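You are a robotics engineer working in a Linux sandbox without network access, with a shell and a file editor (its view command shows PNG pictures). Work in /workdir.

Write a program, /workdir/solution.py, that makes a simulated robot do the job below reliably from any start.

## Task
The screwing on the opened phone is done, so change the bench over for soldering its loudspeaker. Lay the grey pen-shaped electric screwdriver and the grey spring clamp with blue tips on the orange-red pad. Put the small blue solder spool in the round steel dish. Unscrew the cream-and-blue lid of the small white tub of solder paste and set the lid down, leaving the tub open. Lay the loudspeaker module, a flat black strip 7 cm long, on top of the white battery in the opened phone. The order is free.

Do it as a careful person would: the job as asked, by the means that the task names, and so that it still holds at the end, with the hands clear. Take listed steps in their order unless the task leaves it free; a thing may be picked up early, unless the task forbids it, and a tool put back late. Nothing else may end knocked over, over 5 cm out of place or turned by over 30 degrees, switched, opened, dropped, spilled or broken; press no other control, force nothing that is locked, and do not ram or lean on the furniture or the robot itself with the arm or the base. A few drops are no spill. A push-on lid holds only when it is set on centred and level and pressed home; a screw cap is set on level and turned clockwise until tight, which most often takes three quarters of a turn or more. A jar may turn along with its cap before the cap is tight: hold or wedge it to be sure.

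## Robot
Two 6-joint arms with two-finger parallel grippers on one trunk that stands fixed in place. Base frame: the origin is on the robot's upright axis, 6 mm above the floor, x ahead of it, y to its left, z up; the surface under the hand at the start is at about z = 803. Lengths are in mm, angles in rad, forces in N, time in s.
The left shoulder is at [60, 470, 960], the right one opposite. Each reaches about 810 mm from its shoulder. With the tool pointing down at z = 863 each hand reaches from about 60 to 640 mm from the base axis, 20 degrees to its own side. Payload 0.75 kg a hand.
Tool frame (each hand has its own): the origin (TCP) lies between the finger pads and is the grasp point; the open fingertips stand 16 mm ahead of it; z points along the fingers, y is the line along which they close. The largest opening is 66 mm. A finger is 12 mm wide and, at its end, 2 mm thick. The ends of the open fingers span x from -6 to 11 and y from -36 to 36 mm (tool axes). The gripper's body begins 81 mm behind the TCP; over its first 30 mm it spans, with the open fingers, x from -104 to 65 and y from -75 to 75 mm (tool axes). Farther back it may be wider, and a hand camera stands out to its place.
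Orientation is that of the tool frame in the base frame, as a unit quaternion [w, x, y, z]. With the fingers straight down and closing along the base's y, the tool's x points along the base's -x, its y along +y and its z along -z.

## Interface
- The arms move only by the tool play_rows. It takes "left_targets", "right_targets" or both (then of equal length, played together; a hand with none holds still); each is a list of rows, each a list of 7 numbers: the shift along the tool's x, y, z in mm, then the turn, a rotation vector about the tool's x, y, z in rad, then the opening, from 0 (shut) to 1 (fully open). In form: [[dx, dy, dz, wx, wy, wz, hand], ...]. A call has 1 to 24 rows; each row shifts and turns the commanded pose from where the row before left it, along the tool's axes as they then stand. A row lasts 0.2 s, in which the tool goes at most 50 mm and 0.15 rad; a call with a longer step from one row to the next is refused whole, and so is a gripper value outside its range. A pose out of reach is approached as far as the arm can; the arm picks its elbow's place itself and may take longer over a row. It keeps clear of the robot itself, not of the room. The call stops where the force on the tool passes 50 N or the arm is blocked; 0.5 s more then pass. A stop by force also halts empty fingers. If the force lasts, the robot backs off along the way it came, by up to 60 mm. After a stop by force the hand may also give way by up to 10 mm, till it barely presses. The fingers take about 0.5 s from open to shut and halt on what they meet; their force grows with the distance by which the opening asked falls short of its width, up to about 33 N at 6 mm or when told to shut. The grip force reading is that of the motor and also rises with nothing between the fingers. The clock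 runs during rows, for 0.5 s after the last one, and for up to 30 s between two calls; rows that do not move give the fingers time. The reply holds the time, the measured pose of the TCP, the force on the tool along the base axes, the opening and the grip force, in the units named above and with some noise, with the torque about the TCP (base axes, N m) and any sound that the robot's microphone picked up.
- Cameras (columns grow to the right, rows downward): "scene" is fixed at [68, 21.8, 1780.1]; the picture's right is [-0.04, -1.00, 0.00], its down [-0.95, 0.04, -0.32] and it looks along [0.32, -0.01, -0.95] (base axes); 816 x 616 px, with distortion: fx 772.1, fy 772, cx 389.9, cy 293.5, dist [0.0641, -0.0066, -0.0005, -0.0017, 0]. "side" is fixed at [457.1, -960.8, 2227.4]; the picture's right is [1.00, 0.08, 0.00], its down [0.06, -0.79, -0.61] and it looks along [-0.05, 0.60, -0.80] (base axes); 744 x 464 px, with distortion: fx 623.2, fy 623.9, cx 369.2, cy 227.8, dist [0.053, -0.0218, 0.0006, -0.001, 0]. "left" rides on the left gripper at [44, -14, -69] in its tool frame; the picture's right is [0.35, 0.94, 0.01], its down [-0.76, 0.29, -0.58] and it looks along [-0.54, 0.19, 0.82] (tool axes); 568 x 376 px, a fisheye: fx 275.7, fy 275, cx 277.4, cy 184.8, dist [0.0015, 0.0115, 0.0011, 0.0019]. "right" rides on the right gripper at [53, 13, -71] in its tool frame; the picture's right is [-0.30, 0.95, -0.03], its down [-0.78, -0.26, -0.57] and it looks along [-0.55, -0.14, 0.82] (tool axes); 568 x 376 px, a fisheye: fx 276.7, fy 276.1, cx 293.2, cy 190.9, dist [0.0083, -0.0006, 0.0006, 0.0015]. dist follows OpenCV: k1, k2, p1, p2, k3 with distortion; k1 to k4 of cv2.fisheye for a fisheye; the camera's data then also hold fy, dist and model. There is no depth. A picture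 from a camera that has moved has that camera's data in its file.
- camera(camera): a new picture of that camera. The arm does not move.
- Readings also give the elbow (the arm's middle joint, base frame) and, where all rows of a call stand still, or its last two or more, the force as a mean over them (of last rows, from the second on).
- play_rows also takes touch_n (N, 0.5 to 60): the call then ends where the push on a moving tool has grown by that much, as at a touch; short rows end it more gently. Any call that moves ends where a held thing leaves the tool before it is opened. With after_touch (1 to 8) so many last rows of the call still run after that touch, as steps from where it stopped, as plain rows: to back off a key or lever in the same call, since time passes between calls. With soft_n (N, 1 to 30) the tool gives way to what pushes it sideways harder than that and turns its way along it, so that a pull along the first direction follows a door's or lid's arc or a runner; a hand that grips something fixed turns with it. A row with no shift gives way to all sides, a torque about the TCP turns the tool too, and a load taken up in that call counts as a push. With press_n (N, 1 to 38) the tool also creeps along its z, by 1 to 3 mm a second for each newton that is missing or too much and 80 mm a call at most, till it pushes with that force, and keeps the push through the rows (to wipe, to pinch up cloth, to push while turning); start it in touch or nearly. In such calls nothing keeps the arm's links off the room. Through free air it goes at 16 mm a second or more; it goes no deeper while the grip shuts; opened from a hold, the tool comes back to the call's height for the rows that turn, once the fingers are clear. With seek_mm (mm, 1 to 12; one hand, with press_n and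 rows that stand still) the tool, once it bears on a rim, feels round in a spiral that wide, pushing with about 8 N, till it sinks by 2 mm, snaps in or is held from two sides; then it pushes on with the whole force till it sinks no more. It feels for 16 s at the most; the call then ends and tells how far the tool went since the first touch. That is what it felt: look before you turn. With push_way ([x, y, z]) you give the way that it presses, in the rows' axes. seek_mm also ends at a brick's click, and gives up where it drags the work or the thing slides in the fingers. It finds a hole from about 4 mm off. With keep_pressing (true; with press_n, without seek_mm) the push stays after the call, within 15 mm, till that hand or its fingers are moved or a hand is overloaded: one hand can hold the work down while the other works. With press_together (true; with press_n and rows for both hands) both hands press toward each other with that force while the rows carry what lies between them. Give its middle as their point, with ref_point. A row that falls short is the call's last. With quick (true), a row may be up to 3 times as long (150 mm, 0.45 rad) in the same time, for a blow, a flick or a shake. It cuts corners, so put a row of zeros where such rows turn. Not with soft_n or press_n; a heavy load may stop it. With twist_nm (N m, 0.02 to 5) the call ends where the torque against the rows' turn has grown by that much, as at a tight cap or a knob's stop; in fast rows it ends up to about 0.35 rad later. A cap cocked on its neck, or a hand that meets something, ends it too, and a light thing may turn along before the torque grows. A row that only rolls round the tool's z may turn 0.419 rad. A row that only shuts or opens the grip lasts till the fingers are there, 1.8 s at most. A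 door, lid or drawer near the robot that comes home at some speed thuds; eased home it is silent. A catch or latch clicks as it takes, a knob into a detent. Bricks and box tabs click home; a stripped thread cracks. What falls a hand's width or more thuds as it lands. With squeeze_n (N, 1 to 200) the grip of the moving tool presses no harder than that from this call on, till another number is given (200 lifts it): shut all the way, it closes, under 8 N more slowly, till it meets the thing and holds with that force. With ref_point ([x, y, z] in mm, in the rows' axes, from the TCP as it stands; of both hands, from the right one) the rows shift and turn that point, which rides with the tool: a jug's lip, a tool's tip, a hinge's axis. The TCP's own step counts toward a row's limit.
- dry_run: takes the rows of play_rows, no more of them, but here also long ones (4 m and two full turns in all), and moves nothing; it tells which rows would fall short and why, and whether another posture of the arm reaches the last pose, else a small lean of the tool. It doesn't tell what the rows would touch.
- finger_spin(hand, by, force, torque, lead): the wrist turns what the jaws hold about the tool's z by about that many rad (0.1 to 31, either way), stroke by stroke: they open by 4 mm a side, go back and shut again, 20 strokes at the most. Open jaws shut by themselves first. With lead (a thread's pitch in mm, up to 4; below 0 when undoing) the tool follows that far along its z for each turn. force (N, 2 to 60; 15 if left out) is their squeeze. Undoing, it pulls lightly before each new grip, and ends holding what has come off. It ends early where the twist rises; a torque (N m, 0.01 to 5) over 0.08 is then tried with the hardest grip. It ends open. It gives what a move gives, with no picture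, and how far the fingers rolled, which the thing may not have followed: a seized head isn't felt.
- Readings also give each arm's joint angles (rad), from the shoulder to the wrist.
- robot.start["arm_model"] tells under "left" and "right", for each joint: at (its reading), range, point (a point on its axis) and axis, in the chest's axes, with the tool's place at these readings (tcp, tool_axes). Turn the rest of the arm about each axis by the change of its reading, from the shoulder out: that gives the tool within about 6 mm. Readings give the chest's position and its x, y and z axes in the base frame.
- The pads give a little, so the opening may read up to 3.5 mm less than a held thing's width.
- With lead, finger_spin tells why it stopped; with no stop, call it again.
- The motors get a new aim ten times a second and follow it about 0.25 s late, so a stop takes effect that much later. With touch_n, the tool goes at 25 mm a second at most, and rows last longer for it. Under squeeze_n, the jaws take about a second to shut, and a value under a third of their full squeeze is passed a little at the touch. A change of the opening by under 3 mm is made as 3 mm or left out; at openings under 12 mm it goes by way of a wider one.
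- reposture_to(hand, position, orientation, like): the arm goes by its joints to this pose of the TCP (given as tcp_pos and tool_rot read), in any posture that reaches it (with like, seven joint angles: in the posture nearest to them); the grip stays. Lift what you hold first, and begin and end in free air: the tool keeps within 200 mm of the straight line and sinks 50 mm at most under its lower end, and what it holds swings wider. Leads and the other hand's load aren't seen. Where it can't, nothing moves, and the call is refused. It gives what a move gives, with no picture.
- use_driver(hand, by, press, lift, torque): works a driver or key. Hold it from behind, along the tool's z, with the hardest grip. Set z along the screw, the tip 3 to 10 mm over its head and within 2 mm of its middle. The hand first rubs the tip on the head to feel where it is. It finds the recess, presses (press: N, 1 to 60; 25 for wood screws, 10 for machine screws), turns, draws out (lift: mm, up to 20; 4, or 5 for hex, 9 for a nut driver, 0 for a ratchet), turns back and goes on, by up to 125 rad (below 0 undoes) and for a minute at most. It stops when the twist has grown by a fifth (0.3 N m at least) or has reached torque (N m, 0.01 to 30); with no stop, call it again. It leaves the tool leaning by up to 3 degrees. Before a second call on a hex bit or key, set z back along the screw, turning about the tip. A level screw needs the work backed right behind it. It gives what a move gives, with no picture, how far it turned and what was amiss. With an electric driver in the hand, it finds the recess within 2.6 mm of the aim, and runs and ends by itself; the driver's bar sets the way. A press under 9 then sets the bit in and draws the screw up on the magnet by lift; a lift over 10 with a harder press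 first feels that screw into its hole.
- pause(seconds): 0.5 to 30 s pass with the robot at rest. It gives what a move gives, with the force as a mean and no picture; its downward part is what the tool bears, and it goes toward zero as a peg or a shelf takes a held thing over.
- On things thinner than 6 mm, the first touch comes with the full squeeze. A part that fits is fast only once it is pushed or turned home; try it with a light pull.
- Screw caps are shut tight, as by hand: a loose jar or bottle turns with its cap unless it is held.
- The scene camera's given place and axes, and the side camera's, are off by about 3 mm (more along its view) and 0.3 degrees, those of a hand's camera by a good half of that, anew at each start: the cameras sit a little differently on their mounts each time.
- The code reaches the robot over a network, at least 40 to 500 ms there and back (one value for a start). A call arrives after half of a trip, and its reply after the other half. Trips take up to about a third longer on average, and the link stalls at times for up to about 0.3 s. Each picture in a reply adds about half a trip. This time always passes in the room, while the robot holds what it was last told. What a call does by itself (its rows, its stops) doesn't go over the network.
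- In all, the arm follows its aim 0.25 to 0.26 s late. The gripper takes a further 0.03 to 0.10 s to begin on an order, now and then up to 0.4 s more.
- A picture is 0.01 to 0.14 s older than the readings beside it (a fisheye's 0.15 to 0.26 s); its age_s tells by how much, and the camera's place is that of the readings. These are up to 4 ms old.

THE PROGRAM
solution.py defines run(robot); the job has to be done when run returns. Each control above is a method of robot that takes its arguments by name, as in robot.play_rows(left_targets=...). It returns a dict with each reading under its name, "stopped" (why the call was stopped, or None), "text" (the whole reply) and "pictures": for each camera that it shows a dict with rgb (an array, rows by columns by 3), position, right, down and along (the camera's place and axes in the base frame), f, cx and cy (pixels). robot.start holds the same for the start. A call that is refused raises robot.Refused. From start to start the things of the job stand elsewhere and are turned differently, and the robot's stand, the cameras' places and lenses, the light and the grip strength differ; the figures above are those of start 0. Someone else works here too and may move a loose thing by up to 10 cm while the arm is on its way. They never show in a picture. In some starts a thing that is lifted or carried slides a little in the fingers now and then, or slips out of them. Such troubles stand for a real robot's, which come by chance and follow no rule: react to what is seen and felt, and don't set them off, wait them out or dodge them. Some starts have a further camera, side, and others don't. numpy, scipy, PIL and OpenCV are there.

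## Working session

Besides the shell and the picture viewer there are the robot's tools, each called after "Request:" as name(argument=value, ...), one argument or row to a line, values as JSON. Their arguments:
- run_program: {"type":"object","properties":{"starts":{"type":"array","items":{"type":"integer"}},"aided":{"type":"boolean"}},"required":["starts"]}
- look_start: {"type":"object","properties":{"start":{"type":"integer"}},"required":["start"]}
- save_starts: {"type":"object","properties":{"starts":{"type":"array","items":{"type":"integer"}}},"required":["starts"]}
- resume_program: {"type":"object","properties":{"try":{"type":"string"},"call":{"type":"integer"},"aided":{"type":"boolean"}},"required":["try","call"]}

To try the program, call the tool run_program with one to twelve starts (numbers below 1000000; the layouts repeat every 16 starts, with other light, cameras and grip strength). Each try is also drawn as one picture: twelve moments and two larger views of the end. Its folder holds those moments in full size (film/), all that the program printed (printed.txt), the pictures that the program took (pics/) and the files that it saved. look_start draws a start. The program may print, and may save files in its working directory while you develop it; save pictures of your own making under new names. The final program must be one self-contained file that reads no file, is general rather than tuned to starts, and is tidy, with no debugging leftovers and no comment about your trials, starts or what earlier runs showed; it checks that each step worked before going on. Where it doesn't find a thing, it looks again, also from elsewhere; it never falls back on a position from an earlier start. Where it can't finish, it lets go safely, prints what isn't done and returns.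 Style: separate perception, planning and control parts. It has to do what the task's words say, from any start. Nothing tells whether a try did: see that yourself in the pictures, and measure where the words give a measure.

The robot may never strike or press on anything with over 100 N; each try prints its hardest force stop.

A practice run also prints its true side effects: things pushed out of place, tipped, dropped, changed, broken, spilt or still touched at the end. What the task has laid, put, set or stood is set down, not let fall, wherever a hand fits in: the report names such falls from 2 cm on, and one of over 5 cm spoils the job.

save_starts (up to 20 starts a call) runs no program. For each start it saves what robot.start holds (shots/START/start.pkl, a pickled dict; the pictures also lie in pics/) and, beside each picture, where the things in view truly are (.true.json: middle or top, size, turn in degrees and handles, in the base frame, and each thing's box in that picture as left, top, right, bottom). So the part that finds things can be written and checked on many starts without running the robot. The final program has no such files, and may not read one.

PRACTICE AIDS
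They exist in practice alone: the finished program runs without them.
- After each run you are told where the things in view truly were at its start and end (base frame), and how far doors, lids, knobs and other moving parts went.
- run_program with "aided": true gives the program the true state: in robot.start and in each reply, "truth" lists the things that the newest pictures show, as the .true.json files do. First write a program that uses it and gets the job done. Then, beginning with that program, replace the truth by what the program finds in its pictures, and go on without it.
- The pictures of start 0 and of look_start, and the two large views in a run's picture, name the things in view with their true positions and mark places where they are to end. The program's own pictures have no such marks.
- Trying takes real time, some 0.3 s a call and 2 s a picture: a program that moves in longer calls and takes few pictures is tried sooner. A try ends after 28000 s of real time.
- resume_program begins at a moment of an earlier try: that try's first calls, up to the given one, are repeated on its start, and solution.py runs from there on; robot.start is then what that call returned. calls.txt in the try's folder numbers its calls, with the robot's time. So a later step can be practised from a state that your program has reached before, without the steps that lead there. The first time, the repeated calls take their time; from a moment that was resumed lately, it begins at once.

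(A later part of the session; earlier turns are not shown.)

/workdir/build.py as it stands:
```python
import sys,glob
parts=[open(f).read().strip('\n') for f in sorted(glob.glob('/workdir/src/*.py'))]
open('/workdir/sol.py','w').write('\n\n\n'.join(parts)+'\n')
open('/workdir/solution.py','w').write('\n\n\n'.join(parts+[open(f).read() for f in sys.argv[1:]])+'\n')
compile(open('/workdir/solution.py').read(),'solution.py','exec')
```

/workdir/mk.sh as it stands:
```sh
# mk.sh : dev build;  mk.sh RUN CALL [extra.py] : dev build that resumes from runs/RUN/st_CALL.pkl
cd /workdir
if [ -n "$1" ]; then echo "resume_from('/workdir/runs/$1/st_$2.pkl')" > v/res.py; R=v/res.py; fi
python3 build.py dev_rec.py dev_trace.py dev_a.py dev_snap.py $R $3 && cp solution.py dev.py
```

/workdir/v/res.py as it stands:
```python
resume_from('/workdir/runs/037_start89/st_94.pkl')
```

```bash
cd /workdir && wc -l src/*.py && export OMP_NUM_THREADS=1 OPENBLAS_NUM_THREADS=1 && python3 build.py && time python3 mock.py 5 9 2>&1 | tail -30
```

```text
   155 src/a_geometry.py
   116 src/b_views.py
   300 src/c_calibration.py
   269 src/d_things.py
   218 src/dd_bench.py
   155 src/e_space.py
   374 src/f_plans.py
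   167 src/g_control.py
   296 src/h_station.py
   222 src/i_job.py
  2272 total
9: 1s 6s 4s 2s 6s 57 682 32 11 ('left', -13, -1, 4, 102) spoo(53,31,37) scre(115,37,28) clam(54,41,53) tub(48,45,75) lid(35,56,61) open(50,32,15) loud(58,25,23)
5: 1s 6s 9s 2s 12s 57 708 99 11 ('left', -15, -1, 4, 67) spoo(18,37,43) scre(119,37,30) clam(34,36,85) tub(47,45,74) lid(47,57,44) open(49,32,15) loud(17,38,69)
real	0m30.936s
user	0m50.450s
sys	0m1.273s
```

```bash
cd /workdir && cat src/i_job.py src/h_station.py
```

```text
# =============================================================================
# The job
# =============================================================================

THREAD_LEAD = 0.4  # mm for each rad
LID_CLEAR = 14.0  # so far along the tub's axis a lid or the fingers are clear of its rim
PULL = 8.0  # so far the hand tries to lift the lid after a stroke
LID_SPARE, BODY_SPARE = 12.0, 17.0  # by so much wider the fingers open
MOST_TURNS = 3
ROUNDS, ATTEMPTS = 2, 3


class TubOpener:
    """Opens the tub in the air, because on the bench there is no room for a second hand to hold it."""

    def __init__(self, station):
        self.station, (self.left, self.right) = station, station.arms.values()
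        station.look_from_above()
        self.plan = station.approach(TUB, partial(tub_goals, station.homes.get(TUB)), ["left"])
        bodies = [self.left.body, self.right.body]
        self.handover = plan_handover(station.bench, bodies, self.plan.thing)
        self.lid_plan = plan_lid(station.bench, bodies, self.plan, self.handover)
        self.body_width = self.plan.thing.scale * GRIPS[OPEN_TUB].width
        self.holder_pose = self.standby = None  # the right hand's, as it shut and before it came down

    @property
    def held(self):
        """The handover as it stands now that the right hand has the tub."""
        return self.handover.moved(self.holder_pose, self.right.pose)

    def run(self):
        station = self.station
        self.plan = station.take(self.plan)
        station.carry(self.plan, self.handover.lid_pose())
        self.handover = self.handover.moved(self.handover.lid_pose(), self.left.pose)
        try:
            self.hand_over()
            self.unscrew()
            self.set_lid_down()
        finally:
            self.hand_back()
        station.carry(self.plan, self.plan.over)
        station.set_down(self.plan)
        station.confirm(OPEN_TUB, "left")

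    def reach_for_body(self):
        """Bring the right fingers round the tub's body. Gives the pose that the left hand should have against them."""
        station = self.station
        self.standby = nearest_free(station.space("right"), self.handover.body_pose(70), 90)
        if self.standby is None:
            raise NoWay("the right hand has no way to the tub")
        self.right.open_to(self.body_width + BODY_SPARE)
        station.travel("right", self.standby)
        station.travel("right", self.handover.body_pose(35), 2, [TUB], 2)
        station.check_hold(self.plan)
        self.handover = self.handover.moved(self.handover.lid_pose(), self.left.pose)
        view = station.view_from("right")
        station.bench.calibration.enter(view)
        offset = tub_offset(view, self.handover.frame, self.handover.scale)
        seen = replace(self.handover, frame=self.handover.frame @ shift(offset))
        gripped_deeper = self.plan.thing.at(GRIPS[TUB].height * UP)[Z] - tips_of(self.plan.grasp)[Z]
        self.handover.frame = self.handover.frame @ shift(min(gripped_deeper, offset[Z] + 1) * UP)
        self.right.move([seen.body_pose(22), seen.body_pose()], 5, 3, may_touch=True)
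        return np.linalg.inv(seen.body_pose()) @ self.left.pose

    def hand_over(self):
        """Take the tub in the right hand, so low that the left fingers have room to turn above it."""
        against = self.reach_for_body()
        before = self.left.pose
        for allowed in (1.5, 2, 3):
            self.station.link.pause(1.0)
            self.left.move([self.right.pose @ against], 3, 1.3, may_touch=True)
            self.right.grip(self.body_width, 200, "tub")
            if abs(step_between(self.right.pose @ against, self.left.pose)[Z]) < allowed:
                self.handover, self.holder_pose = self.handover.moved(before, self.left.pose), self.right.pose
                return
            self.right.open_to(self.body_width + BODY_SPARE)
        raise Trouble("the hands do not line up on the tub")

    def grip_top(self, kind, yaw, rise):
        """Shut the left fingers on the held tub from above; again and deeper, if they come to be too high."""
        for deeper in (0, 0.7, 1.5, 3):
            self.left.move([self.held.lid_pose(yaw, rise - deeper)], 3, 2, may_touch=True)
            with suppress(Trouble):
                self.left.grip(self.plan.width, GRIPS[kind].force, kind.name)
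                if step_between(self.left.pose, self.held.lid_pose(yaw, rise))[Z] < 2.3:
                    return
            self.left.open_to(self.plan.width + LID_SPARE)
        raise Trouble(f"the left fingers get no hold of the {kind.name}")

    def unscrew(self):
        """Turn the lid stroke by stroke, and try it with a light pull after each, until it comes off."""
        first, last = self.handover.stroke
        yaws, yaw = np.linspace(first, last, int((last - first) / 0.1) + 2), HOLDING_YAW
        lid_width = self.left.width
        for turned in np.arange(0, MOST_TURNS * 2 * np.pi, last - first):
            rises = THREAD_LEAD * (min(turned, np.pi) + yaws - first) - 0.5
            self.left.let_go(LID_SPARE)
            self.left.move([self.held.lid_pose(each, LID_CLEAR) for each in (yaw, first)], 3, 2)
            self.grip_top(TUB, first, rises[0])
            if self.left.width < lid_width - 2:
                raise Trouble("the left fingers have not shut on the lid")
            turning = self.held.moved(self.held.lid_pose(first, rises[0]), shift(self.left.trim) @ self.left.pose)
            self.left.follow(joints_for("left", turning.lid_pose(yaws, rises)[1:]))
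            seated, yaw = self.lid_height(), last
            self.left.go([turning.lid_pose(last, rises[-1] + PULL + min(turned, 6))], 2)
            if not (self.right.holds(self.body_width) and self.left.holds(self.plan.width)):
                raise Trouble("the tub slipped while its lid was turned")
            if self.lid_height() > seated + 0.4 * PULL:
                return
        raise Trouble("the lid does not come off")

    def lid_height(self):
        return (np.linalg.inv(self.held.frame) @ self.left.pose)[Z, 3]

    def set_lid_down(self):
        station, tub = self.station, self.plan.thing
        deeper = shift(tub.scale * (GRIPS[TUB].height - GRIPS[OPEN_TUB].height) * UP)
        self.plan = replace(self.plan.as_gripped(self.plan.grasp @ deeper), thing=replace(tub, kind=OPEN_TUB))
        del station.bench.things[TUB]
        station.note_hold(self.lid_plan)
        self.left.move([self.held.lid_pose(self.handover.stroke[1], LID_CLEAR)], 3, 3)
        station.carry(self.lid_plan, self.lid_plan.over)
        station.set_down(self.lid_plan)
        if not station.recognise(LID, station.look("left")):
            del station.bench.things[LID]

    def hand_back(self):
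        """Take the tub in the left hand again, open or not, and draw the right hand away."""
        station, kind = self.station, self.plan.thing.kind
        if kind is OPEN_TUB:
            station.free("left")
        if self.holder_pose is not None and self.right.holds(self.body_width) and not self.left.holds(self.plan.width):
            if kind is TUB:
                self.left.go([self.left.pose @ shift(-LID_CLEAR * UP)], 3)
            self.left.open_to(self.plan.width + LID_SPARE)
            try:
                station.travel("left", self.held.lid_pose(rise=LID_CLEAR), 2, [TUB], 2)
                self.grip_top(kind, HOLDING_YAW, self.handover.scale * (GRIPS[kind].height - GRIPS[TUB].height))
            except Trouble:
                self.right.go([shift(-LEAST_LIFT * UP) @ self.right.pose], 3)  # so that the tub does not fall
                raise
        station.note_hold(self.plan)
        if self.standby is not None:
            self.right.open_to(self.body_width + BODY_SPARE)
            if norm(place_of(self.right.pose) - place_of(self.handover.body_pose())) < 25:
                self.right.move([self.right.pose @ shift(-35 * UP)], 6, 4)
            station.travel("right", self.standby, 2, [TUB])
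            station.travel("right", rest_pose("right"), within=30)


def open_tub(station):
    """Unscrew the lid if it is still on; else stand tub and lid down properly if one of them has slipped."""
    bench = station.bench
    if TUB in station.homes and TUB in bench.things:  # the lid may have come off in a mishap
        if bench.locate(OPEN_TUB, [station.look_from_above()], around(bench.things[TUB].place, FARTHEST_STRAY), CLEAR):
            del bench.things[TUB]
    if not {LID, OPEN_TUB} & {*bench.things, *station.placed}:
        TubOpener(station).run()
    for kind, goals_for in ((OPEN_TUB, partial(tub_goals, station.homes[TUB])), (LID, lid_goals)):
        if kind not in station.placed:
            station.transfer(kind, goals_for)
        elif kind not in station.bench.things:
            station.search(kind)


def is_tub_open(station):
    return {LID, OPEN_TUB} <= station.placed & {*station.bench.things}


@dataclass
class Step:
    words: str
    do: callable
    is_done: callable


def laying(words, kind, goals_for, is_there):
    def is_done(station):
        things = station.bench.things
        return (kind in station.placed and kind in things and (GRIPS[kind].support or PAD) in things
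                and is_there(station.bench, things[kind]))
    return Step(words, lambda station: station.transfer(kind, goals_for), is_done)


STEPS = (laying("put the solder spool in the dish", SPOOL, dish_goals, is_in_dish),
         laying("lay the screwdriver on the pad", DRIVER, pad_goals, is_on_pad),
         laying("lay the clamp on the pad", CLAMP, pad_goals, is_on_pad),
         Step("open the tub and set its lid down", open_tub, is_tub_open),
         laying("lay the loudspeaker on the battery", SPEAKER, battery_goals, is_on_battery))


def work_through(station, step):
    for _ in range(ATTEMPTS):
        if step.is_done(station):
            return
        try:
            step.do(station)
        except Trouble as trouble:
            print(f"Trying to {step.words}: {trouble}.")
            station.free_both()
            if isinstance(trouble, NotFound):
                return


def run(robot):
    station = None
    try:
        station = Station(robot)
        station.survey()
        for _ in range(ROUNDS):
            for step in STEPS:
                work_through(station, step)
            station.review()
            if all(step.is_done(station) for step in STEPS):
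                break
    except Exception as error:  # whatever it is, the hands have to let go
        print(f"Cannot go on: {error!r}.")
        if station:
            station.free_both()
    undone = [step.words for step in STEPS if not (station and step.is_done(station))]
    print(f"Not done: {'; '.join(undone)}." if undone else "The bench is changed over.")
# =============================================================================
# Control: both arms at the bench, looking, taking and setting down
# =============================================================================

OTHER = {"left": "right", "right": "left"}
FARTHEST_STRAY = 130.0  # of a thing that has slipped or been moved
LOOSE_THINGS = (PHONE, DISH, SPOOL, TUB, DRIVER, CLAMP, SPEAKER)


class Station:
    """The two arms and what they know of the bench."""

    def __init__(self, robot):
        self.link, calibration = Link(robot), Calibration()
        self.arms = {hand: Arm(self.link, hand, calibration) for hand in HANDS}
        first_views = [arm.view_of(robot.start["pictures"][hand]) for hand, arm in self.arms.items()]
        for hand, arm in self.arms.items():
            arm.go([rest_pose(hand)], 35)
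        self.carried = {}  # by hand, the transfer that it is in the middle of
        self.placed = set()  # the kinds that were last set down by hand
        self.within_grasp = {}  # by kind, the thing as it lay when a hand last had room to grip it
        self.homes = {}  # by kind, the thing as it lay before a hand first took it
        self.faint = set()  # the kinds that show poorly in a hand's view, as under glare
        self.bench = Bench(calibration, self.scene_view(), first_views)

    # Getting about

    def space(self, hand, floor=CLUTTER_HEIGHT, without=()):
        return Space(self.arms[hand].body, obstacles(self.bench, without, floor), self.arms[OTHER[hand]].balls)

    def travel(self, hand, goal, floor=CLUTTER_HEIGHT, without=(), within=8.0):
        arm = self.arms[hand]
        stride = 25 if floor == CLUTTER_HEIGHT else 8
        arm.move(find_route(self.space(hand, floor, without), arm.pose, goal), stride, within)

    def withdraw(self, hand):
        """Draw an empty hand up from among the things, and open it wide."""
        arm = self.arms[hand]
        rise = hover_rise(self.bench, arm.pose)
        if rise > MARGIN:
            arm.move(way_out(self.space(hand, None, self.bench.things), arm.pose, rise), 10, 5)
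        if arm.width < FULL_OPENING - 1:
            arm.open_to(FULL_OPENING)

    def rest(self, hand):
        if norm(place_of(self.arms[hand].pose) - place_of(rest_pose(hand))) > 40:
            self.withdraw(hand)
            self.travel(hand, rest_pose(hand), within=30)

    # Looking

    def scene_view(self):
        view = View.of("scene", self.link.picture("scene"))
        for arm in self.arms.values():
            view.hide_balls(*arm.balls)
        return view

    def look_from_above(self):
        for hand in HANDS:
            if self.arms[hand].load is None:
                self.rest(hand)
        return self.bench.add(self.scene_view())

    def view_from(self, hand):
        arm = self.arms[hand]
        self.link.pause(0.5)
        view = arm.view_of(self.link.picture(hand))
        if arm.load is not None:
            view.hide(apply(np.linalg.inv(self.bench.calibration.mounts[hand]), arm.load[:, :3]))
        return view

    def look(self, hand):
        return self.bench.add(self.view_from(hand))

    def views_from(self, hand, poses):
        """Views from near each of those poses that the hand can get to."""
        self.withdraw(hand)
        for pose in poses:
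            pose = nearest_free(self.space(hand), pose, room=2 * MARGIN)
            if pose is not None:
                try:
                    self.travel(hand, pose, within=10)
                except NoWay:
                    continue
                yield self.look(hand)

    def survey(self):
        """Look at the bench from all sides, which also calibrates the arms, and note where things are."""
        for hand in HANDS:
            self.rest(OTHER[hand])
            if len(list(self.views_from(hand, survey_poses(self.bench, hand)))) < 2:
                raise Trouble(f"the {hand} hand has no room to look at the bench")
        self.look_from_above()
        self.bench.first_views = self.bench.views
        for kind in LOOSE_THINGS:
            self.bench.locate(kind, self.bench.views, least=0.4)

    def search(self, kind):
        """Look for a thing that is not where it was expected: from above, then with each free hand."""
        bench, last = self.bench, self.bench.last_known.get(kind)
        area = around(last.place, FARTHEST_STRAY) if last else BENCH_AREA
        bench.things.pop(kind, None)
        views = [self.look_from_above()]
        guess = bench.locate(kind, views, area, 0.35)
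        if guess and guess.score > SURE:
            return guess
        places = [thing.place for thing in (guess, last) if thing]
        for hand in sorted(HANDS, key=lambda each: sum(norm(shoulder_of(each) - place) for place in places)):
            if self.arms[hand].load is None:
                near = (itertools.islice(self.views_from(hand, viewing_poses(bench, place)), 2) for place in places)
                for view in itertools.chain(*near, self.views_from(hand, survey_poses(bench, hand)[:3])):
                    views.append(view)
                    if bench.locate(kind, [view], area, SURE):
                        return bench.things[kind]
                self.rest(hand)
        bench.things.pop(kind, None)
        if not bench.locate(kind, views, least=0.4):
            raise NotFound(f"the {kind.name} was not found")
        return bench.things[kind]

    def recognise(self, kind, view):
        """A thing as a new view shows it, where it was or within reach of there; or None."""
        place = self.bench.things[kind].place
        return (self.bench.locate(kind, [view], around(place, 14), 0.4)
                or self.bench.locate(kind, [view], around(place, FARTHEST_STRAY))
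                or (self.bench.locate(kind, [view], around(place, 8), 0.15) if kind in self.faint else None))

    def find_again(self, kind):
        """Search for a thing that a hand's view did not show. If it is there after all, less is asked of such views."""
        expected, found = self.bench.things[kind], self.search(kind)
        if found.score > SURE and is_unmoved(expected, found):
            self.faint.add(kind)
        return found

    def confirm(self, kind, hand):
        """See where a thing has come to lie that a hand has just left."""
        return self.recognise(kind, self.look(hand)) or self.find_again(kind)

    # Taking and setting down

    def approach(self, kind, goals_for, hands=HANDS, grips=GRIPS):
        """Bring a hand over a thing, and plan its transfer by what the hand sees from there."""
        bench = self.bench
        for _ in range(4):
            thing = bench.things.get(kind) or self.search(kind)
            bodies = [self.arms[hand].body for hand in hands]
            plan = plan_transfer(bench, bodies, thing, grips, *goals_for(bench, thing))
            self.rest(OTHER[plan.hand])
            self.withdraw(plan.hand)
            self.travel(plan.hand, plan.hover)
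            seen = self.recognise(kind, self.look(plan.hand))
            if not seen:
                self.find_again(kind)
            elif is_unmoved(thing, seen):
                body = self.arms[plan.hand].body
                return plan_transfer(bench, [body], seen, grips, *goals_for(bench, seen), plan.grasp)
        raise Trouble(f"the {kind.name} is not where it seemed to be")

    def take(self, plan):
        """Grip a thing and lift it. Gives the plan as it fits the grip that was got."""
        arm, thing, grip = self.arms[plan.hand], plan.thing, plan.grip
        arm.open_to(plan.width + grip.spare)
        self.travel(plan.hand, plan.lifted, None, [thing.kind], 2)
        self.placed.discard(thing.kind.usual)
        self.within_grasp[thing.kind] = thing
        self.homes.setdefault(thing.kind, thing)
        if grip.height > 0:
            arm.move([plan.grasp], 6, grip.within, may_touch=True)
        else:
            self.touch_down(plan)
        arm.grip(plan.width, grip.force, thing.kind.name)
        plan = self.note_hold(plan.as_gripped(arm.pose))
        arm.move([plan.lifted], 6, 4)
        self.check_hold(plan)
        return plan

    def touch_down(self, plan):
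        """Lower the open fingers to the ground; again and narrower, if one comes to stand on something."""
        arm = self.arms[plan.hand]
        for spare in plan.grip.spare * np.array([0.5, 0, 0]):
            arm.go([plan.grasp], 6)
            if tips_of(arm.pose)[Z] < plan.thing.place[Z] + 3.5:
                arm.ease()
                return
            arm.move([plan.lifted], 6, 2)
            arm.open_to(plan.width + spare)
        raise NoRoom(f"the fingers do not get down beside the {plan.thing.kind.name}")

    def note_hold(self, plan):
        self.carried[plan.hand] = plan
        self.arms[plan.hand].load = load_balls(plan.thing, plan.grasp)
        return plan

    def check_hold(self, plan):
        if not self.arms[plan.hand].holds(plan.width):
            raise Trouble(f"the {plan.thing.kind.name} slipped out of the fingers")

    def carry(self, plan, goal):
        """Bring what a hand holds to a pose; low and well over the bench if there is such a way, in case it slips."""
        arm = self.arms[plan.hand]
        space = self.space(plan.hand, plan.thing.scale * plan.grip.lift - MARGIN - 3, [plan.thing.kind])
        try:
            route = find_route(replace(space, bounds=carrying_bounds(self.bench, plan)), arm.pose, goal)
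        except NoWay:
            route = find_route(space, arm.pose, goal)
        arm.move(route, 8, 2.5)
        self.check_hold(plan)

    def set_down(self, plan):
        """Lower a thing from over its goal, let go and draw back."""
        arm = self.arms[plan.hand]
        arm.go([shift(-2 * UP) @ plan.release], 5)
        self.check_hold(plan)
        self.let_go(plan.hand)
        self.placed.add(plan.thing.kind.usual)
        self.withdraw(plan.hand)

    def let_go(self, hand):
        plan = self.carried.pop(hand)
        self.bench.note(plan.thing_at(self.arms[hand].pose))
        self.arms[hand].let_go(plan.grip.spare)

    def check_support(self, plan):
        """Make sure from over the goal that what the thing is to rest on is still there."""
        expected = self.bench.things[plan.grip.support]
        view = self.look(plan.hand)
        seen = self.recognise(expected.kind, view)
        if not (is_unmoved(expected, seen) if seen else seen_share(view, expected) < 0.7):
            self.free(plan.hand)
            self.find_again(expected.kind)
            raise Trouble(f"the {expected.kind.name} is not where it was")

    def drag_out(self, kind):
        """Press shut fingers on a flat thing, and slide it to where there is more room to grip it."""
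        plan = self.approach(kind, partial(drag_goals, self.within_grasp.get(kind)), grips=TOUCHES)
        arm = self.arms[plan.hand]
        arm.open_to(0, squeeze_n=plan.grip.force)
        self.travel(plan.hand, plan.lifted, None, [kind], 2)
        arm.move([plan.grasp], 6, plan.grip.within, may_touch=True)
        arm.go([plan.release], 3)
        self.bench.note(plan.thing_at(plan.release))
        self.withdraw(plan.hand)
        self.confirm(kind, plan.hand)

    def transfer(self, kind, goals_for):
        """Bring a thing to one of its goals, and see where it has come to lie."""
        support = GRIPS[kind].support
        if support and support not in self.bench.things:
            self.search(support)
        try:
            plan = self.take(self.approach(kind, goals_for, grips=LATER_GRIPS if kind in self.homes else GRIPS))
        except NoRoom:
            if kind not in TOUCHES:
                raise
            self.drag_out(kind)
            plan = self.take(self.approach(kind, goals_for))
        self.carry(plan, plan.over)
        if support:
            self.check_support(plan)
        self.set_down(plan)
        self.confirm(kind, plan.hand)

    def free(self, hand):
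        """Put back what a hand still holds, or else lower it where it is, and draw the hand up."""
        arm, plan = self.arms[hand], self.carried.get(hand)
        if plan and arm.holds(plan.width):
            with suppress(Trouble):
                self.carry(plan, plan.lifted)
                self.set_down(replace(plan, release=plan.grasp))
        if plan and arm.holds(plan.width):
            place = plan.thing_at(arm.pose).place
            with suppress(Trouble):
                arm.go([shift((self.bench.ground(plan.thing.kind, place) - place[Z]) * UP) @ arm.pose], 4)
        if hand in self.carried:
            self.let_go(hand)
        elif arm.order == 0:
            arm.let_go(8)
        self.withdraw(hand)

    def free_both(self):
        for hand in HANDS:
            for _ in range(2):
                with suppress(Trouble):
                    self.free(hand)
                    break

    def review(self):
        """With both hands clear, see whether things still lie where they were left."""
        view = self.look_from_above()
        for kind, thing in list(self.bench.things.items()):
            if kind not in (PAD, MICROSCOPE) and seen_share(view, thing) > 0.9:
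                if self.bench.locate(kind, [view], around(thing.place, 14), 0.25):
                    self.bench.note(thing)
                else:
                    with suppress(Trouble):
                        self.search(kind)
```

```bash
cd /workdir && cat src/g_control.py src/dd_bench.py
```

```text
# =============================================================================
# Control: one soft arm and its gripper
# =============================================================================

ROWS_PER_CALL = 24
SETTLING_ROWS = 3
PAD_GIVE = 2.0  # by so much a held thing reads narrower than it is
CLOSING_STEP = 3.2  # for each row, as the fingers near a thing
FIRST_LEAD = np.array([0, -14, -4, 0, 4, 0]) / 1000  # of the command over the joints, before an arm has moved
KEPT_LEAD = 0.6  # the share of the lead for its weight that an arm keeps through a stop


def lead_for(hand, joints, sense):
    """By how much the command has to be ahead of joints that move in a sense, for the arm's weight and friction."""
    reach, elbow = overhangs(hand, joints)
    upper, fore = (reach + 0.4 * elbow) / 500, (reach - elbow) / 300
    weight = [0, 6.8 - 22.2 * upper, 0.5 - 2.2 * fore, 0, -1.4, 0]
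    return (weight + sense * [1.6, 11 + 8.8 * upper, 3.1 + 4.6 * fore, 0, 3.3, 1.9]) / 1000


class Link:
    """The robot, and its latest readings."""

    def __init__(self, robot):
        self.robot, self.readings, self.arms = robot, robot.start, []

    def play(self, **arguments):
        """Play rows. Raises Trouble if they are cut short, which leaves both arms commanded to where they are."""
        try:
            self.readings = self.robot.play_rows(**arguments)
        except self.robot.Refused as refusal:
            raise Trouble(f"a move was refused: {refusal}") from refusal
        if self.readings["stopped"] or "out of reach" in self.readings["text"]:
            for arm in self.arms:
                arm.note_stop()
            raise Trouble(self.readings["stopped"] or "a pose was out of reach")

    def pause(self, seconds):
        self.readings = self.robot.pause(seconds=seconds)

    def picture(self, camera):
        return self.robot.camera(camera=camera)["pictures"][camera]


class Arm:
    """Moves a hand to true poses, making up for its joints' offsets, droop and friction."""

    def __init__(self, link, hand, calibration):
        self.link, self.hand, self.calibration = link, hand, calibration
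        self.aim = self.read_joints()  # where the command should have brought the joints
        self.command = tool_pose(hand, self.aim + FIRST_LEAD)
        self.doubt = 0.0  # the share of a miss that is put down to not knowing the command
        self.sense = np.zeros(6)  # in which each joint last moved
        self.trim = np.zeros(3)  # a shift of the aim that makes up for the latest misses
        self.order = min(self.width / FULL_OPENING, 1)
        self.load = None  # what it holds, as balls
        lens = link.readings["pictures"][hand]["position"]
        self.camera = apply(np.linalg.inv(self.pose), lens) - 9 * UP
        link.arms.append(self)

    def read(self, name):
        return np.asarray(self.link.readings[f"{self.hand}_{name}"], float)

    def read_joints(self):
        pose = tool_pose(self.hand, np.delete(self.read("joint angles"), 2))
        pose[:3, 3] = self.read("tcp_pos")
        return joints_for(self.hand, pose)

    @property
    def joints(self):
        return self.calibration.true_joints(self.hand, self.read_joints())

    @property
    def pose(self):
        return tool_pose(self.hand, self.joints)

    @property
    def width(self):
        return float(self.read("gripper_width"))

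    @property
    def body(self):
        return Body(self.hand, self.camera, self.width, self.load)

    @property
    def balls(self):
        return self.body.balls(self.joints)

    def view_of(self, picture):
        return View.of(self.hand, picture, self.read_joints(), self.width)

    def note_stop(self):
        self.aim, self.sense, self.doubt = self.read_joints(), np.zeros(6), 0.9
        self.command = tool_pose(self.hand, self.aim + KEPT_LEAD * lead_for(self.hand, self.aim, self.sense))

    def learn_command(self):
        """Correct the command that is assumed since a stop, by where the arm has come to rest in free air."""
        error = self.doubt * (self.read_joints() - self.aim)
        self.command = tool_pose(self.hand, joints_for(self.hand, self.command) + error)
        self.aim, self.doubt = self.aim + error, self.doubt / (1 + self.doubt)

    def play(self, rows, **options):
        """Play rows and let the arm settle."""
        rows = [[*map(float, row)] for row in [*rows, *[[0] * 6 + [self.order]] * SETTLING_ROWS]]
        for end in range(len(rows), 0, -ROWS_PER_CALL)[::-1]:
            self.link.play(**{f"{self.hand}_targets": rows[max(end - ROWS_PER_CALL, 0):end]}, **options)

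    def follow(self, way):
        """Run through true joint angles, leading each joint by as much as it will trail."""
        poses = [self.command]
        for aim in self.calibration.read_joints(self.hand, way):
            moving = np.abs(aim - self.aim) > 0.0015
            self.sense = np.where(moving, np.sign(aim - self.aim), self.sense)
            self.aim = np.where(moving, aim, self.aim)
            poses.append(tool_pose(self.hand, self.aim + lead_for(self.hand, self.aim, self.sense)))
        self.command = poses[-1]
        self.play([[*step, self.order] for step in step_between(np.array(poses[:-1]), np.array(poses[1:]))])

    def go(self, route, stride):
        """Go along straight lines through poses, pressing softly on what is in the way."""
        poses = [tool_pose(self.hand, self.calibration.true_joints(self.hand, self.aim)), *shift(self.trim) @ route]
        self.follow(np.vstack([straight_way(self.hand, a, b, stride, 0.085)[1:] for a, b in zip(poses, poses[1:])]))

    def move(self, route, stride, within, may_touch=False):
        """Go through poses, and close in on the last."""
        self.trim *= 0.6
        miss = np.zeros(3)
        for count in range(5):
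            self.go(route[-1:] if count else route, stride)
            former_miss, miss = miss, tips_of(route[-1]) - tips_of(self.pose)
            if former_miss @ miss > (within + 8)**2 and norm(miss) > within + 7:
                self.trim = np.zeros(3)
                self.go([self.pose], stride)
                raise Trouble(f"something holds the {self.hand} hand back")
            self.trim = np.clip(self.trim + 0.7 * (1 - self.doubt) * miss, -5, 5)
            if not may_touch:
                self.learn_command()
            if norm(miss) < within + 0.25 * count:
                break

    def ease(self):
        """Stay in place, and press down only lightly on what the hand stands on."""
        self.aim, self.sense = self.read_joints(), np.array([0, 0.5, 0.5, 0, 0, 0])
        self.follow(self.joints[None])

    def open_to(self, width, **options):
        self.order = min(width / FULL_OPENING, 1)
        self.play([], **options)

    def holds(self, width):
        """Whether the fingers are shut on something about so wide."""
        return self.order == 0 and 0.35 * width < self.width < width + 7

    def grip(self, width, force, name):
        """Shut on a thing, slowly at first, so that a finger that rests on something beside it can slide down."""
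        orders = np.arange(width, self.width, CLOSING_STEP)[::-1] / FULL_OPENING
        self.order = 0
        for rows in ([[0] * 6 + [order] for order in orders], []):
            with suppress(Trouble):  # a thing that is only just touched may count as lost, which halts the fingers
                self.play(rows, squeeze_n=force)
                break
        if not self.holds(width):
            raise Trouble(f"the {self.hand} hand missed the {name}")

    def let_go(self, spare):
        self.load = None
        self.open_to(self.width + PAD_GIVE + spare)
# =============================================================================
# Perception: the bench as a whole
# =============================================================================

# The microscope as rounded boxes (low corner, high corner, radius), from the bench under its lens.
MICROSCOPE_PARTS = (((0, 0, 228), (0, 0, 370), 37),  # body
                    ((-14, -14, 208), (14, 14, 230), 14),  # lens ring
                    ((-45, -9, 148), (-45, -9, 190), 4),  # needle of the hanging probe
                    ((-45, -9, 185), (-45, -9, 320), 8),  # its handle
                    ((-48, -60, 280), (250, -9, 335), 0),  # its holder and lead
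                    ((-20, -54, 368), (42, 54, 425), 0),  # head
                    ((-55, -52, 410), (0, 52, 480), 0),  # eyepiece tubes
                    ((-82, -52, 445), (-30, 52, 495), 0),  # eyepieces
                    ((30, -30, 285), (280, 55, 385), 0))  # focus drive and boom
LENS_AHEAD = np.array([65.0, 0, 0])  # of the eyepieces
STAIN_CELLS = {"wood": 40, "orange": 12}  # smaller marks on these grounds are no things
WORK_DEPTH = 370.0
PARTS_REACH = 230.0  # farther than this from the phone, a part of it has to show clearly
USUAL_HEIGHT = 807.0  # of a bench whose things have their usual size


def around(place, reach):
    return place[:2] - reach, place[:2] + reach


class Bench:
    """Where things are on the bench, as far as the views show it."""

    def __init__(self, calibration, scene, hand_views):
        self.calibration, self.things, self.last_known = calibration, {}, {}
        for view in (scene, *hand_views):
            calibration.enter(view)
        calibration.height = rough_height(scene, hand_views)
        self.front = None
        self.first_views = []  # from before anything was moved
        self.find_fixtures(scene)
        for view in hand_views:
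            calibration.tie(view)

    @property
    def height(self):
        return self.calibration.height

    @property
    def scale(self):
        return self.height / USUAL_HEIGHT

    @property
    def views(self):
        """The views of the bench, newest first."""
        return [view for view in self.calibration.views[::-1]
                if view.camera not in HANDS or view in self.calibration.landmarks]

    def find_fixtures(self, view):
        for kind, least in ((MICROSCOPE, 0.3), (PAD, 0.18)):  # the microscope hides half of the pad
            if not self.locate(kind, [view], least=least) and kind not in self.things:
                raise Trouble(f"the {kind.name} was not found")
            self.hide_microscope(view)
        self.things[MICROSCOPE].yaw = self.things[PAD].yaw
        self.front = front_edge(view, self.things[PAD])

    def hide_microscope(self, view):
        for low, high, radius in MICROSCOPE_PARTS:
            border = max(0.8 * radius, 5)
            corners = list(itertools.product(*zip(LENS_AHEAD + low - border, LENS_AHEAD + high + border)))
            view.hide(apply(np.linalg.inv(view.pose), self.things[MICROSCOPE].at(corners)))

    def add(self, view):
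        self.calibration.enter(view)
        if view.camera in HANDS:
            self.calibration.tie(view)
        else:
            self.find_fixtures(view)
        return view

    def ground(self, kind, place):
        """The height of what a thing of this kind would rest on at a place."""
        supports = () if kind in (PAD, MICROSCOPE) else ((PAD, 1, 16), (PAD, 0, 10), (PHONE, 0, 10), (DISH, 1, 2))
        if kind.usual is SPEAKER and not self.things[PAD].covers(place - [20, 0, 0]):  # it fits under the mat's edge
            supports = supports[2:]
        tops = [top for support, face, top in supports
                if support is not kind and support in self.things and self.things[support].covers(place, face)]
        return self.height + self.scale * max(tops, default=0)

    def sightings(self, view, kind, level, area):
        """What may be a thing of this kind in one view, fitted to it."""
        grid = level_grid(area[0] - kind.radius, area[1] + kind.radius, level + self.scale * kind.level, 8.0)
        seen = np.clip(grid[well_seen(view, grid)][:, :2], *area)
        if len(seen):
            shown = (seen.min(0), seen.max(0) + 4)
            for thing in candidates(self.uncovered(view, kind, level), kind, self.scale, level, shown):
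                yield self.fit([view], seated(view, thing, self.ground(kind, thing.place)))
        known = self.things.get(kind.usual)
        if known and known.kind is kind and seen_share(view, known) > 0.7:
            yield self.fit([view], replace(known, place=np.r_[known.place[:2], self.ground(kind, known.place)]))

    def cover_for(self, kind, level):
        """The thing and face that the loudspeaker is lost in: the battery's dark patch, or the mat's overhang."""
        cover, face = (PHONE, 2) if level > self.height + 5 else (PAD, 0)
        return self.things.get(cover) if kind.usual is SPEAKER else None, face

    def uncovered(self, view, kind, level):
        cover, face = self.cover_for(kind, level)
        return view.without(cover.hull(face)) if cover else view

    def fit(self, views, thing, spans=(2.0, 0.7)):
        """A thing fitted to views, and scored by the part of it that can show."""
        cover, face = self.cover_for(thing.kind, thing.place[Z])
        views = [self.uncovered(view, thing.kind, thing.place[Z]) for view in views]
        thing = fit_thing(views, thing, self.scale, spans)
        if cover and cover.covers(thing.at(thing.kind.edges[::4]), face) > 0.1:
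            thing.score *= 0.8 / np.clip(seen_share(views[0], thing), thing.kind.least_seen, 0.8)
        return thing

    def borne_out(self, thing, views):
        """A thing fitted to the three views that show it best, with the mean score of the best two."""
        showing = [view for view in views if seen_share(view, thing) > 0.7][:6]
        scores = np.array([self.fit([view], thing, (1.2,)).score for view in showing])
        best = np.argsort(-scores)[:3]
        good = [showing[index] for index in best if scores[index] > FOUND]
        score = scores[best[:2]].mean() if showing else thing.score
        if len(views) > 3 and not any(view.camera in HANDS for view in good):
            score = min(score, FOUND)
        return replace(self.fit(good, thing) if good else thing, score=score)

    def locate(self, kind, views, area=BENCH_AREA, least=FOUND):
        """Look for a thing in some views and note where it is. Gives None if they do not show it."""
        best = None
        expected = self.ground(kind, np.r_[np.mean(area, 0), 0]) if area is not BENCH_AREA else self.height
        for level, view, look in itertools.product((expected, 2 * self.height + 14 - expected), views, kind.looks):
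            for thing in self.sightings(view, look, level, area):
                if thing.score > 0.8 * least and self.is_possible(thing):
                    thing = self.borne_out(thing, views)
                    if thing.score > (best.score if best else least):
                        best = thing
            if best and best.score > (CLEAR if len(views) > 1 else least + 0.12):
                break
        if best:
            if len(kind.headings) == 1 and kind in self.last_known:  # its heading does not show
                best.yaw = self.last_known[kind].yaw
            self.note(best)
        return best

    def note(self, thing):
        self.things[thing.kind.usual] = self.last_known[thing.kind.usual] = thing

    def is_under(self, points):
        """Which points are over the work area, from the bench's front edge to the back of the pad."""
        depths = apply(np.linalg.inv(self.front), points)[..., X]
        return (depths > 8) & (depths < WORK_DEPTH * self.scale)

    def is_possible(self, thing):
        """Whether a sighting is in the work area, and not of a grey tool that looks like the loudspeaker."""
        if thing.kind.usual is SPEAKER:
            driver, phone = self.things.get(DRIVER), self.things.get(PHONE)
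            is_remote = phone and norm(thing.place - phone.place) > PARTS_REACH * self.scale
            if (driver and driver.covers(thing.place)) or (is_remote and thing.score < CLEAR):
                return False
        return self.front is None or self.is_under(thing.place)

    def room(self, colour, level, area, leaving):
        """A function that tells how far points lie inside what is bare and of one colour, once a thing has left."""
        grid = level_grid(*area, level, 1.5)
        bare = bare_cells(self.views, grid, colour)
        if colour == "orange":  # if the thing is on the pad it has fallen there, so the first views show that ground
            bare |= leaving.is_over(grid, 32) & bare_cells(self.first_views, grid, colour)
        elif abs(leaving.place[Z] - level) < 3:
            bare |= leaving.is_over(grid, 10)
        bare &= self.is_under(grid)
        for kind, thing in self.things.items():
            if kind not in (PAD, MICROSCOPE, leaving.kind.usual):
                bare &= ~thing.is_over(grid)
        depth = 1.5 * ndimage.distance_transform_edt(np.pad(bare[1:-1, 1:-1], 1)).astype(np.float32)
        return lambda points: sample(depth, (points - grid[0, 0])[..., 1::-1] / 1.5)


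def bare_cells(views, grid, colour):
    """Which cells of a level grid show even ground of a colour, each in its first fixed view and first moving one."""
    bare, known = np.ones(grid.shape[:2], bool), np.zeros((2,) + grid.shape[:2], bool)
    for view in views:
        judged = known[int(view.camera in HANDS)]
        shades = blurred(sample(blurred(view.shades, view.blur_for(grid)), view.project(grid)), 0.7)
        steps = norm(np.concatenate(np.gradient(shades * SHADE_WEIGHTS, axis=(0, 1)), -1))
        new = ndimage.binary_erosion(well_seen(view, grid), iterations=2, border_value=1) & ~judged
        bare &= ~new | (likeness(shades, colour) > 0.3) & (steps < 0.14)
        judged |= new
    marks = ndimage.label(~bare)[0]
    bare |= np.bincount(marks.ravel())[marks] < STAIN_CELLS[colour]
    if colour == "orange":
        bare &= ~specks(views, grid)
    return bare & known.any(0)


def specks(views, grid):
    """Where tiny things such as screws lie on an even ground: darker spots in the nearest view of each cell."""
    found, finest = np.zeros(grid.shape[:2], bool), np.full(grid.shape[:2], np.inf)
    for view in views:
        colours = np.log(sample(blurred(view.rgb, view.blur_for(grid)), view.project(grid)) + 8)
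        darker = np.any(cv2.medianBlur(colours, 5) - colours > (0.06, 0.18, 0.25), -1)
        nearest = ndimage.binary_erosion(well_seen(view, grid), iterations=2) & (view.pixel_size(grid) < finest)
        found[nearest], finest[nearest] = darker[nearest], view.pixel_size(grid[nearest])
    return ndimage.binary_dilation(found, iterations=2)


def front_edge(view, pad):
    """A pose on the bench's front edge, with x across it: the long straight line at which the red wood begins."""
    lines = pad.pose @ turned_about(np.outer(np.arange(-290, -225, 2), [pad.scale, 0, 0]),
                                    np.radians(np.arange(-6, 6, 0.25)))
    sides = np.array([[(x, y, 0, 1) for y in range(-300, 400, 10)] for x in (-4, 4)])
    pixels = view.project(np.einsum("lij,spj->slpi", lines, sides)[..., :3])
    outer, inner = sample(blurred(view.shades[..., 1], 1.0), pixels)
    return lines[np.sum(np.clip(inner - outer, -0.15, 0.15) * sample(view.valid, pixels).all(0), -1).argmax()]


def seated(view, thing, ground):
    """A thing moved along a view's line of sight until it rests at a height."""
    ray = thing.at(thing.kind.level * UP) - place_of(view.pose)
    return replace(thing, place=thing.place + ray * (ground - thing.place[Z]) / ray[Z])
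```

```bash
cd /workdir && export OMP_NUM_THREADS=1 OPENBLAS_NUM_THREADS=1 && sh mk.sh && cp -r src src_039 && wc solution.py
```

```text
  2395  13145 118323 solution.py
```

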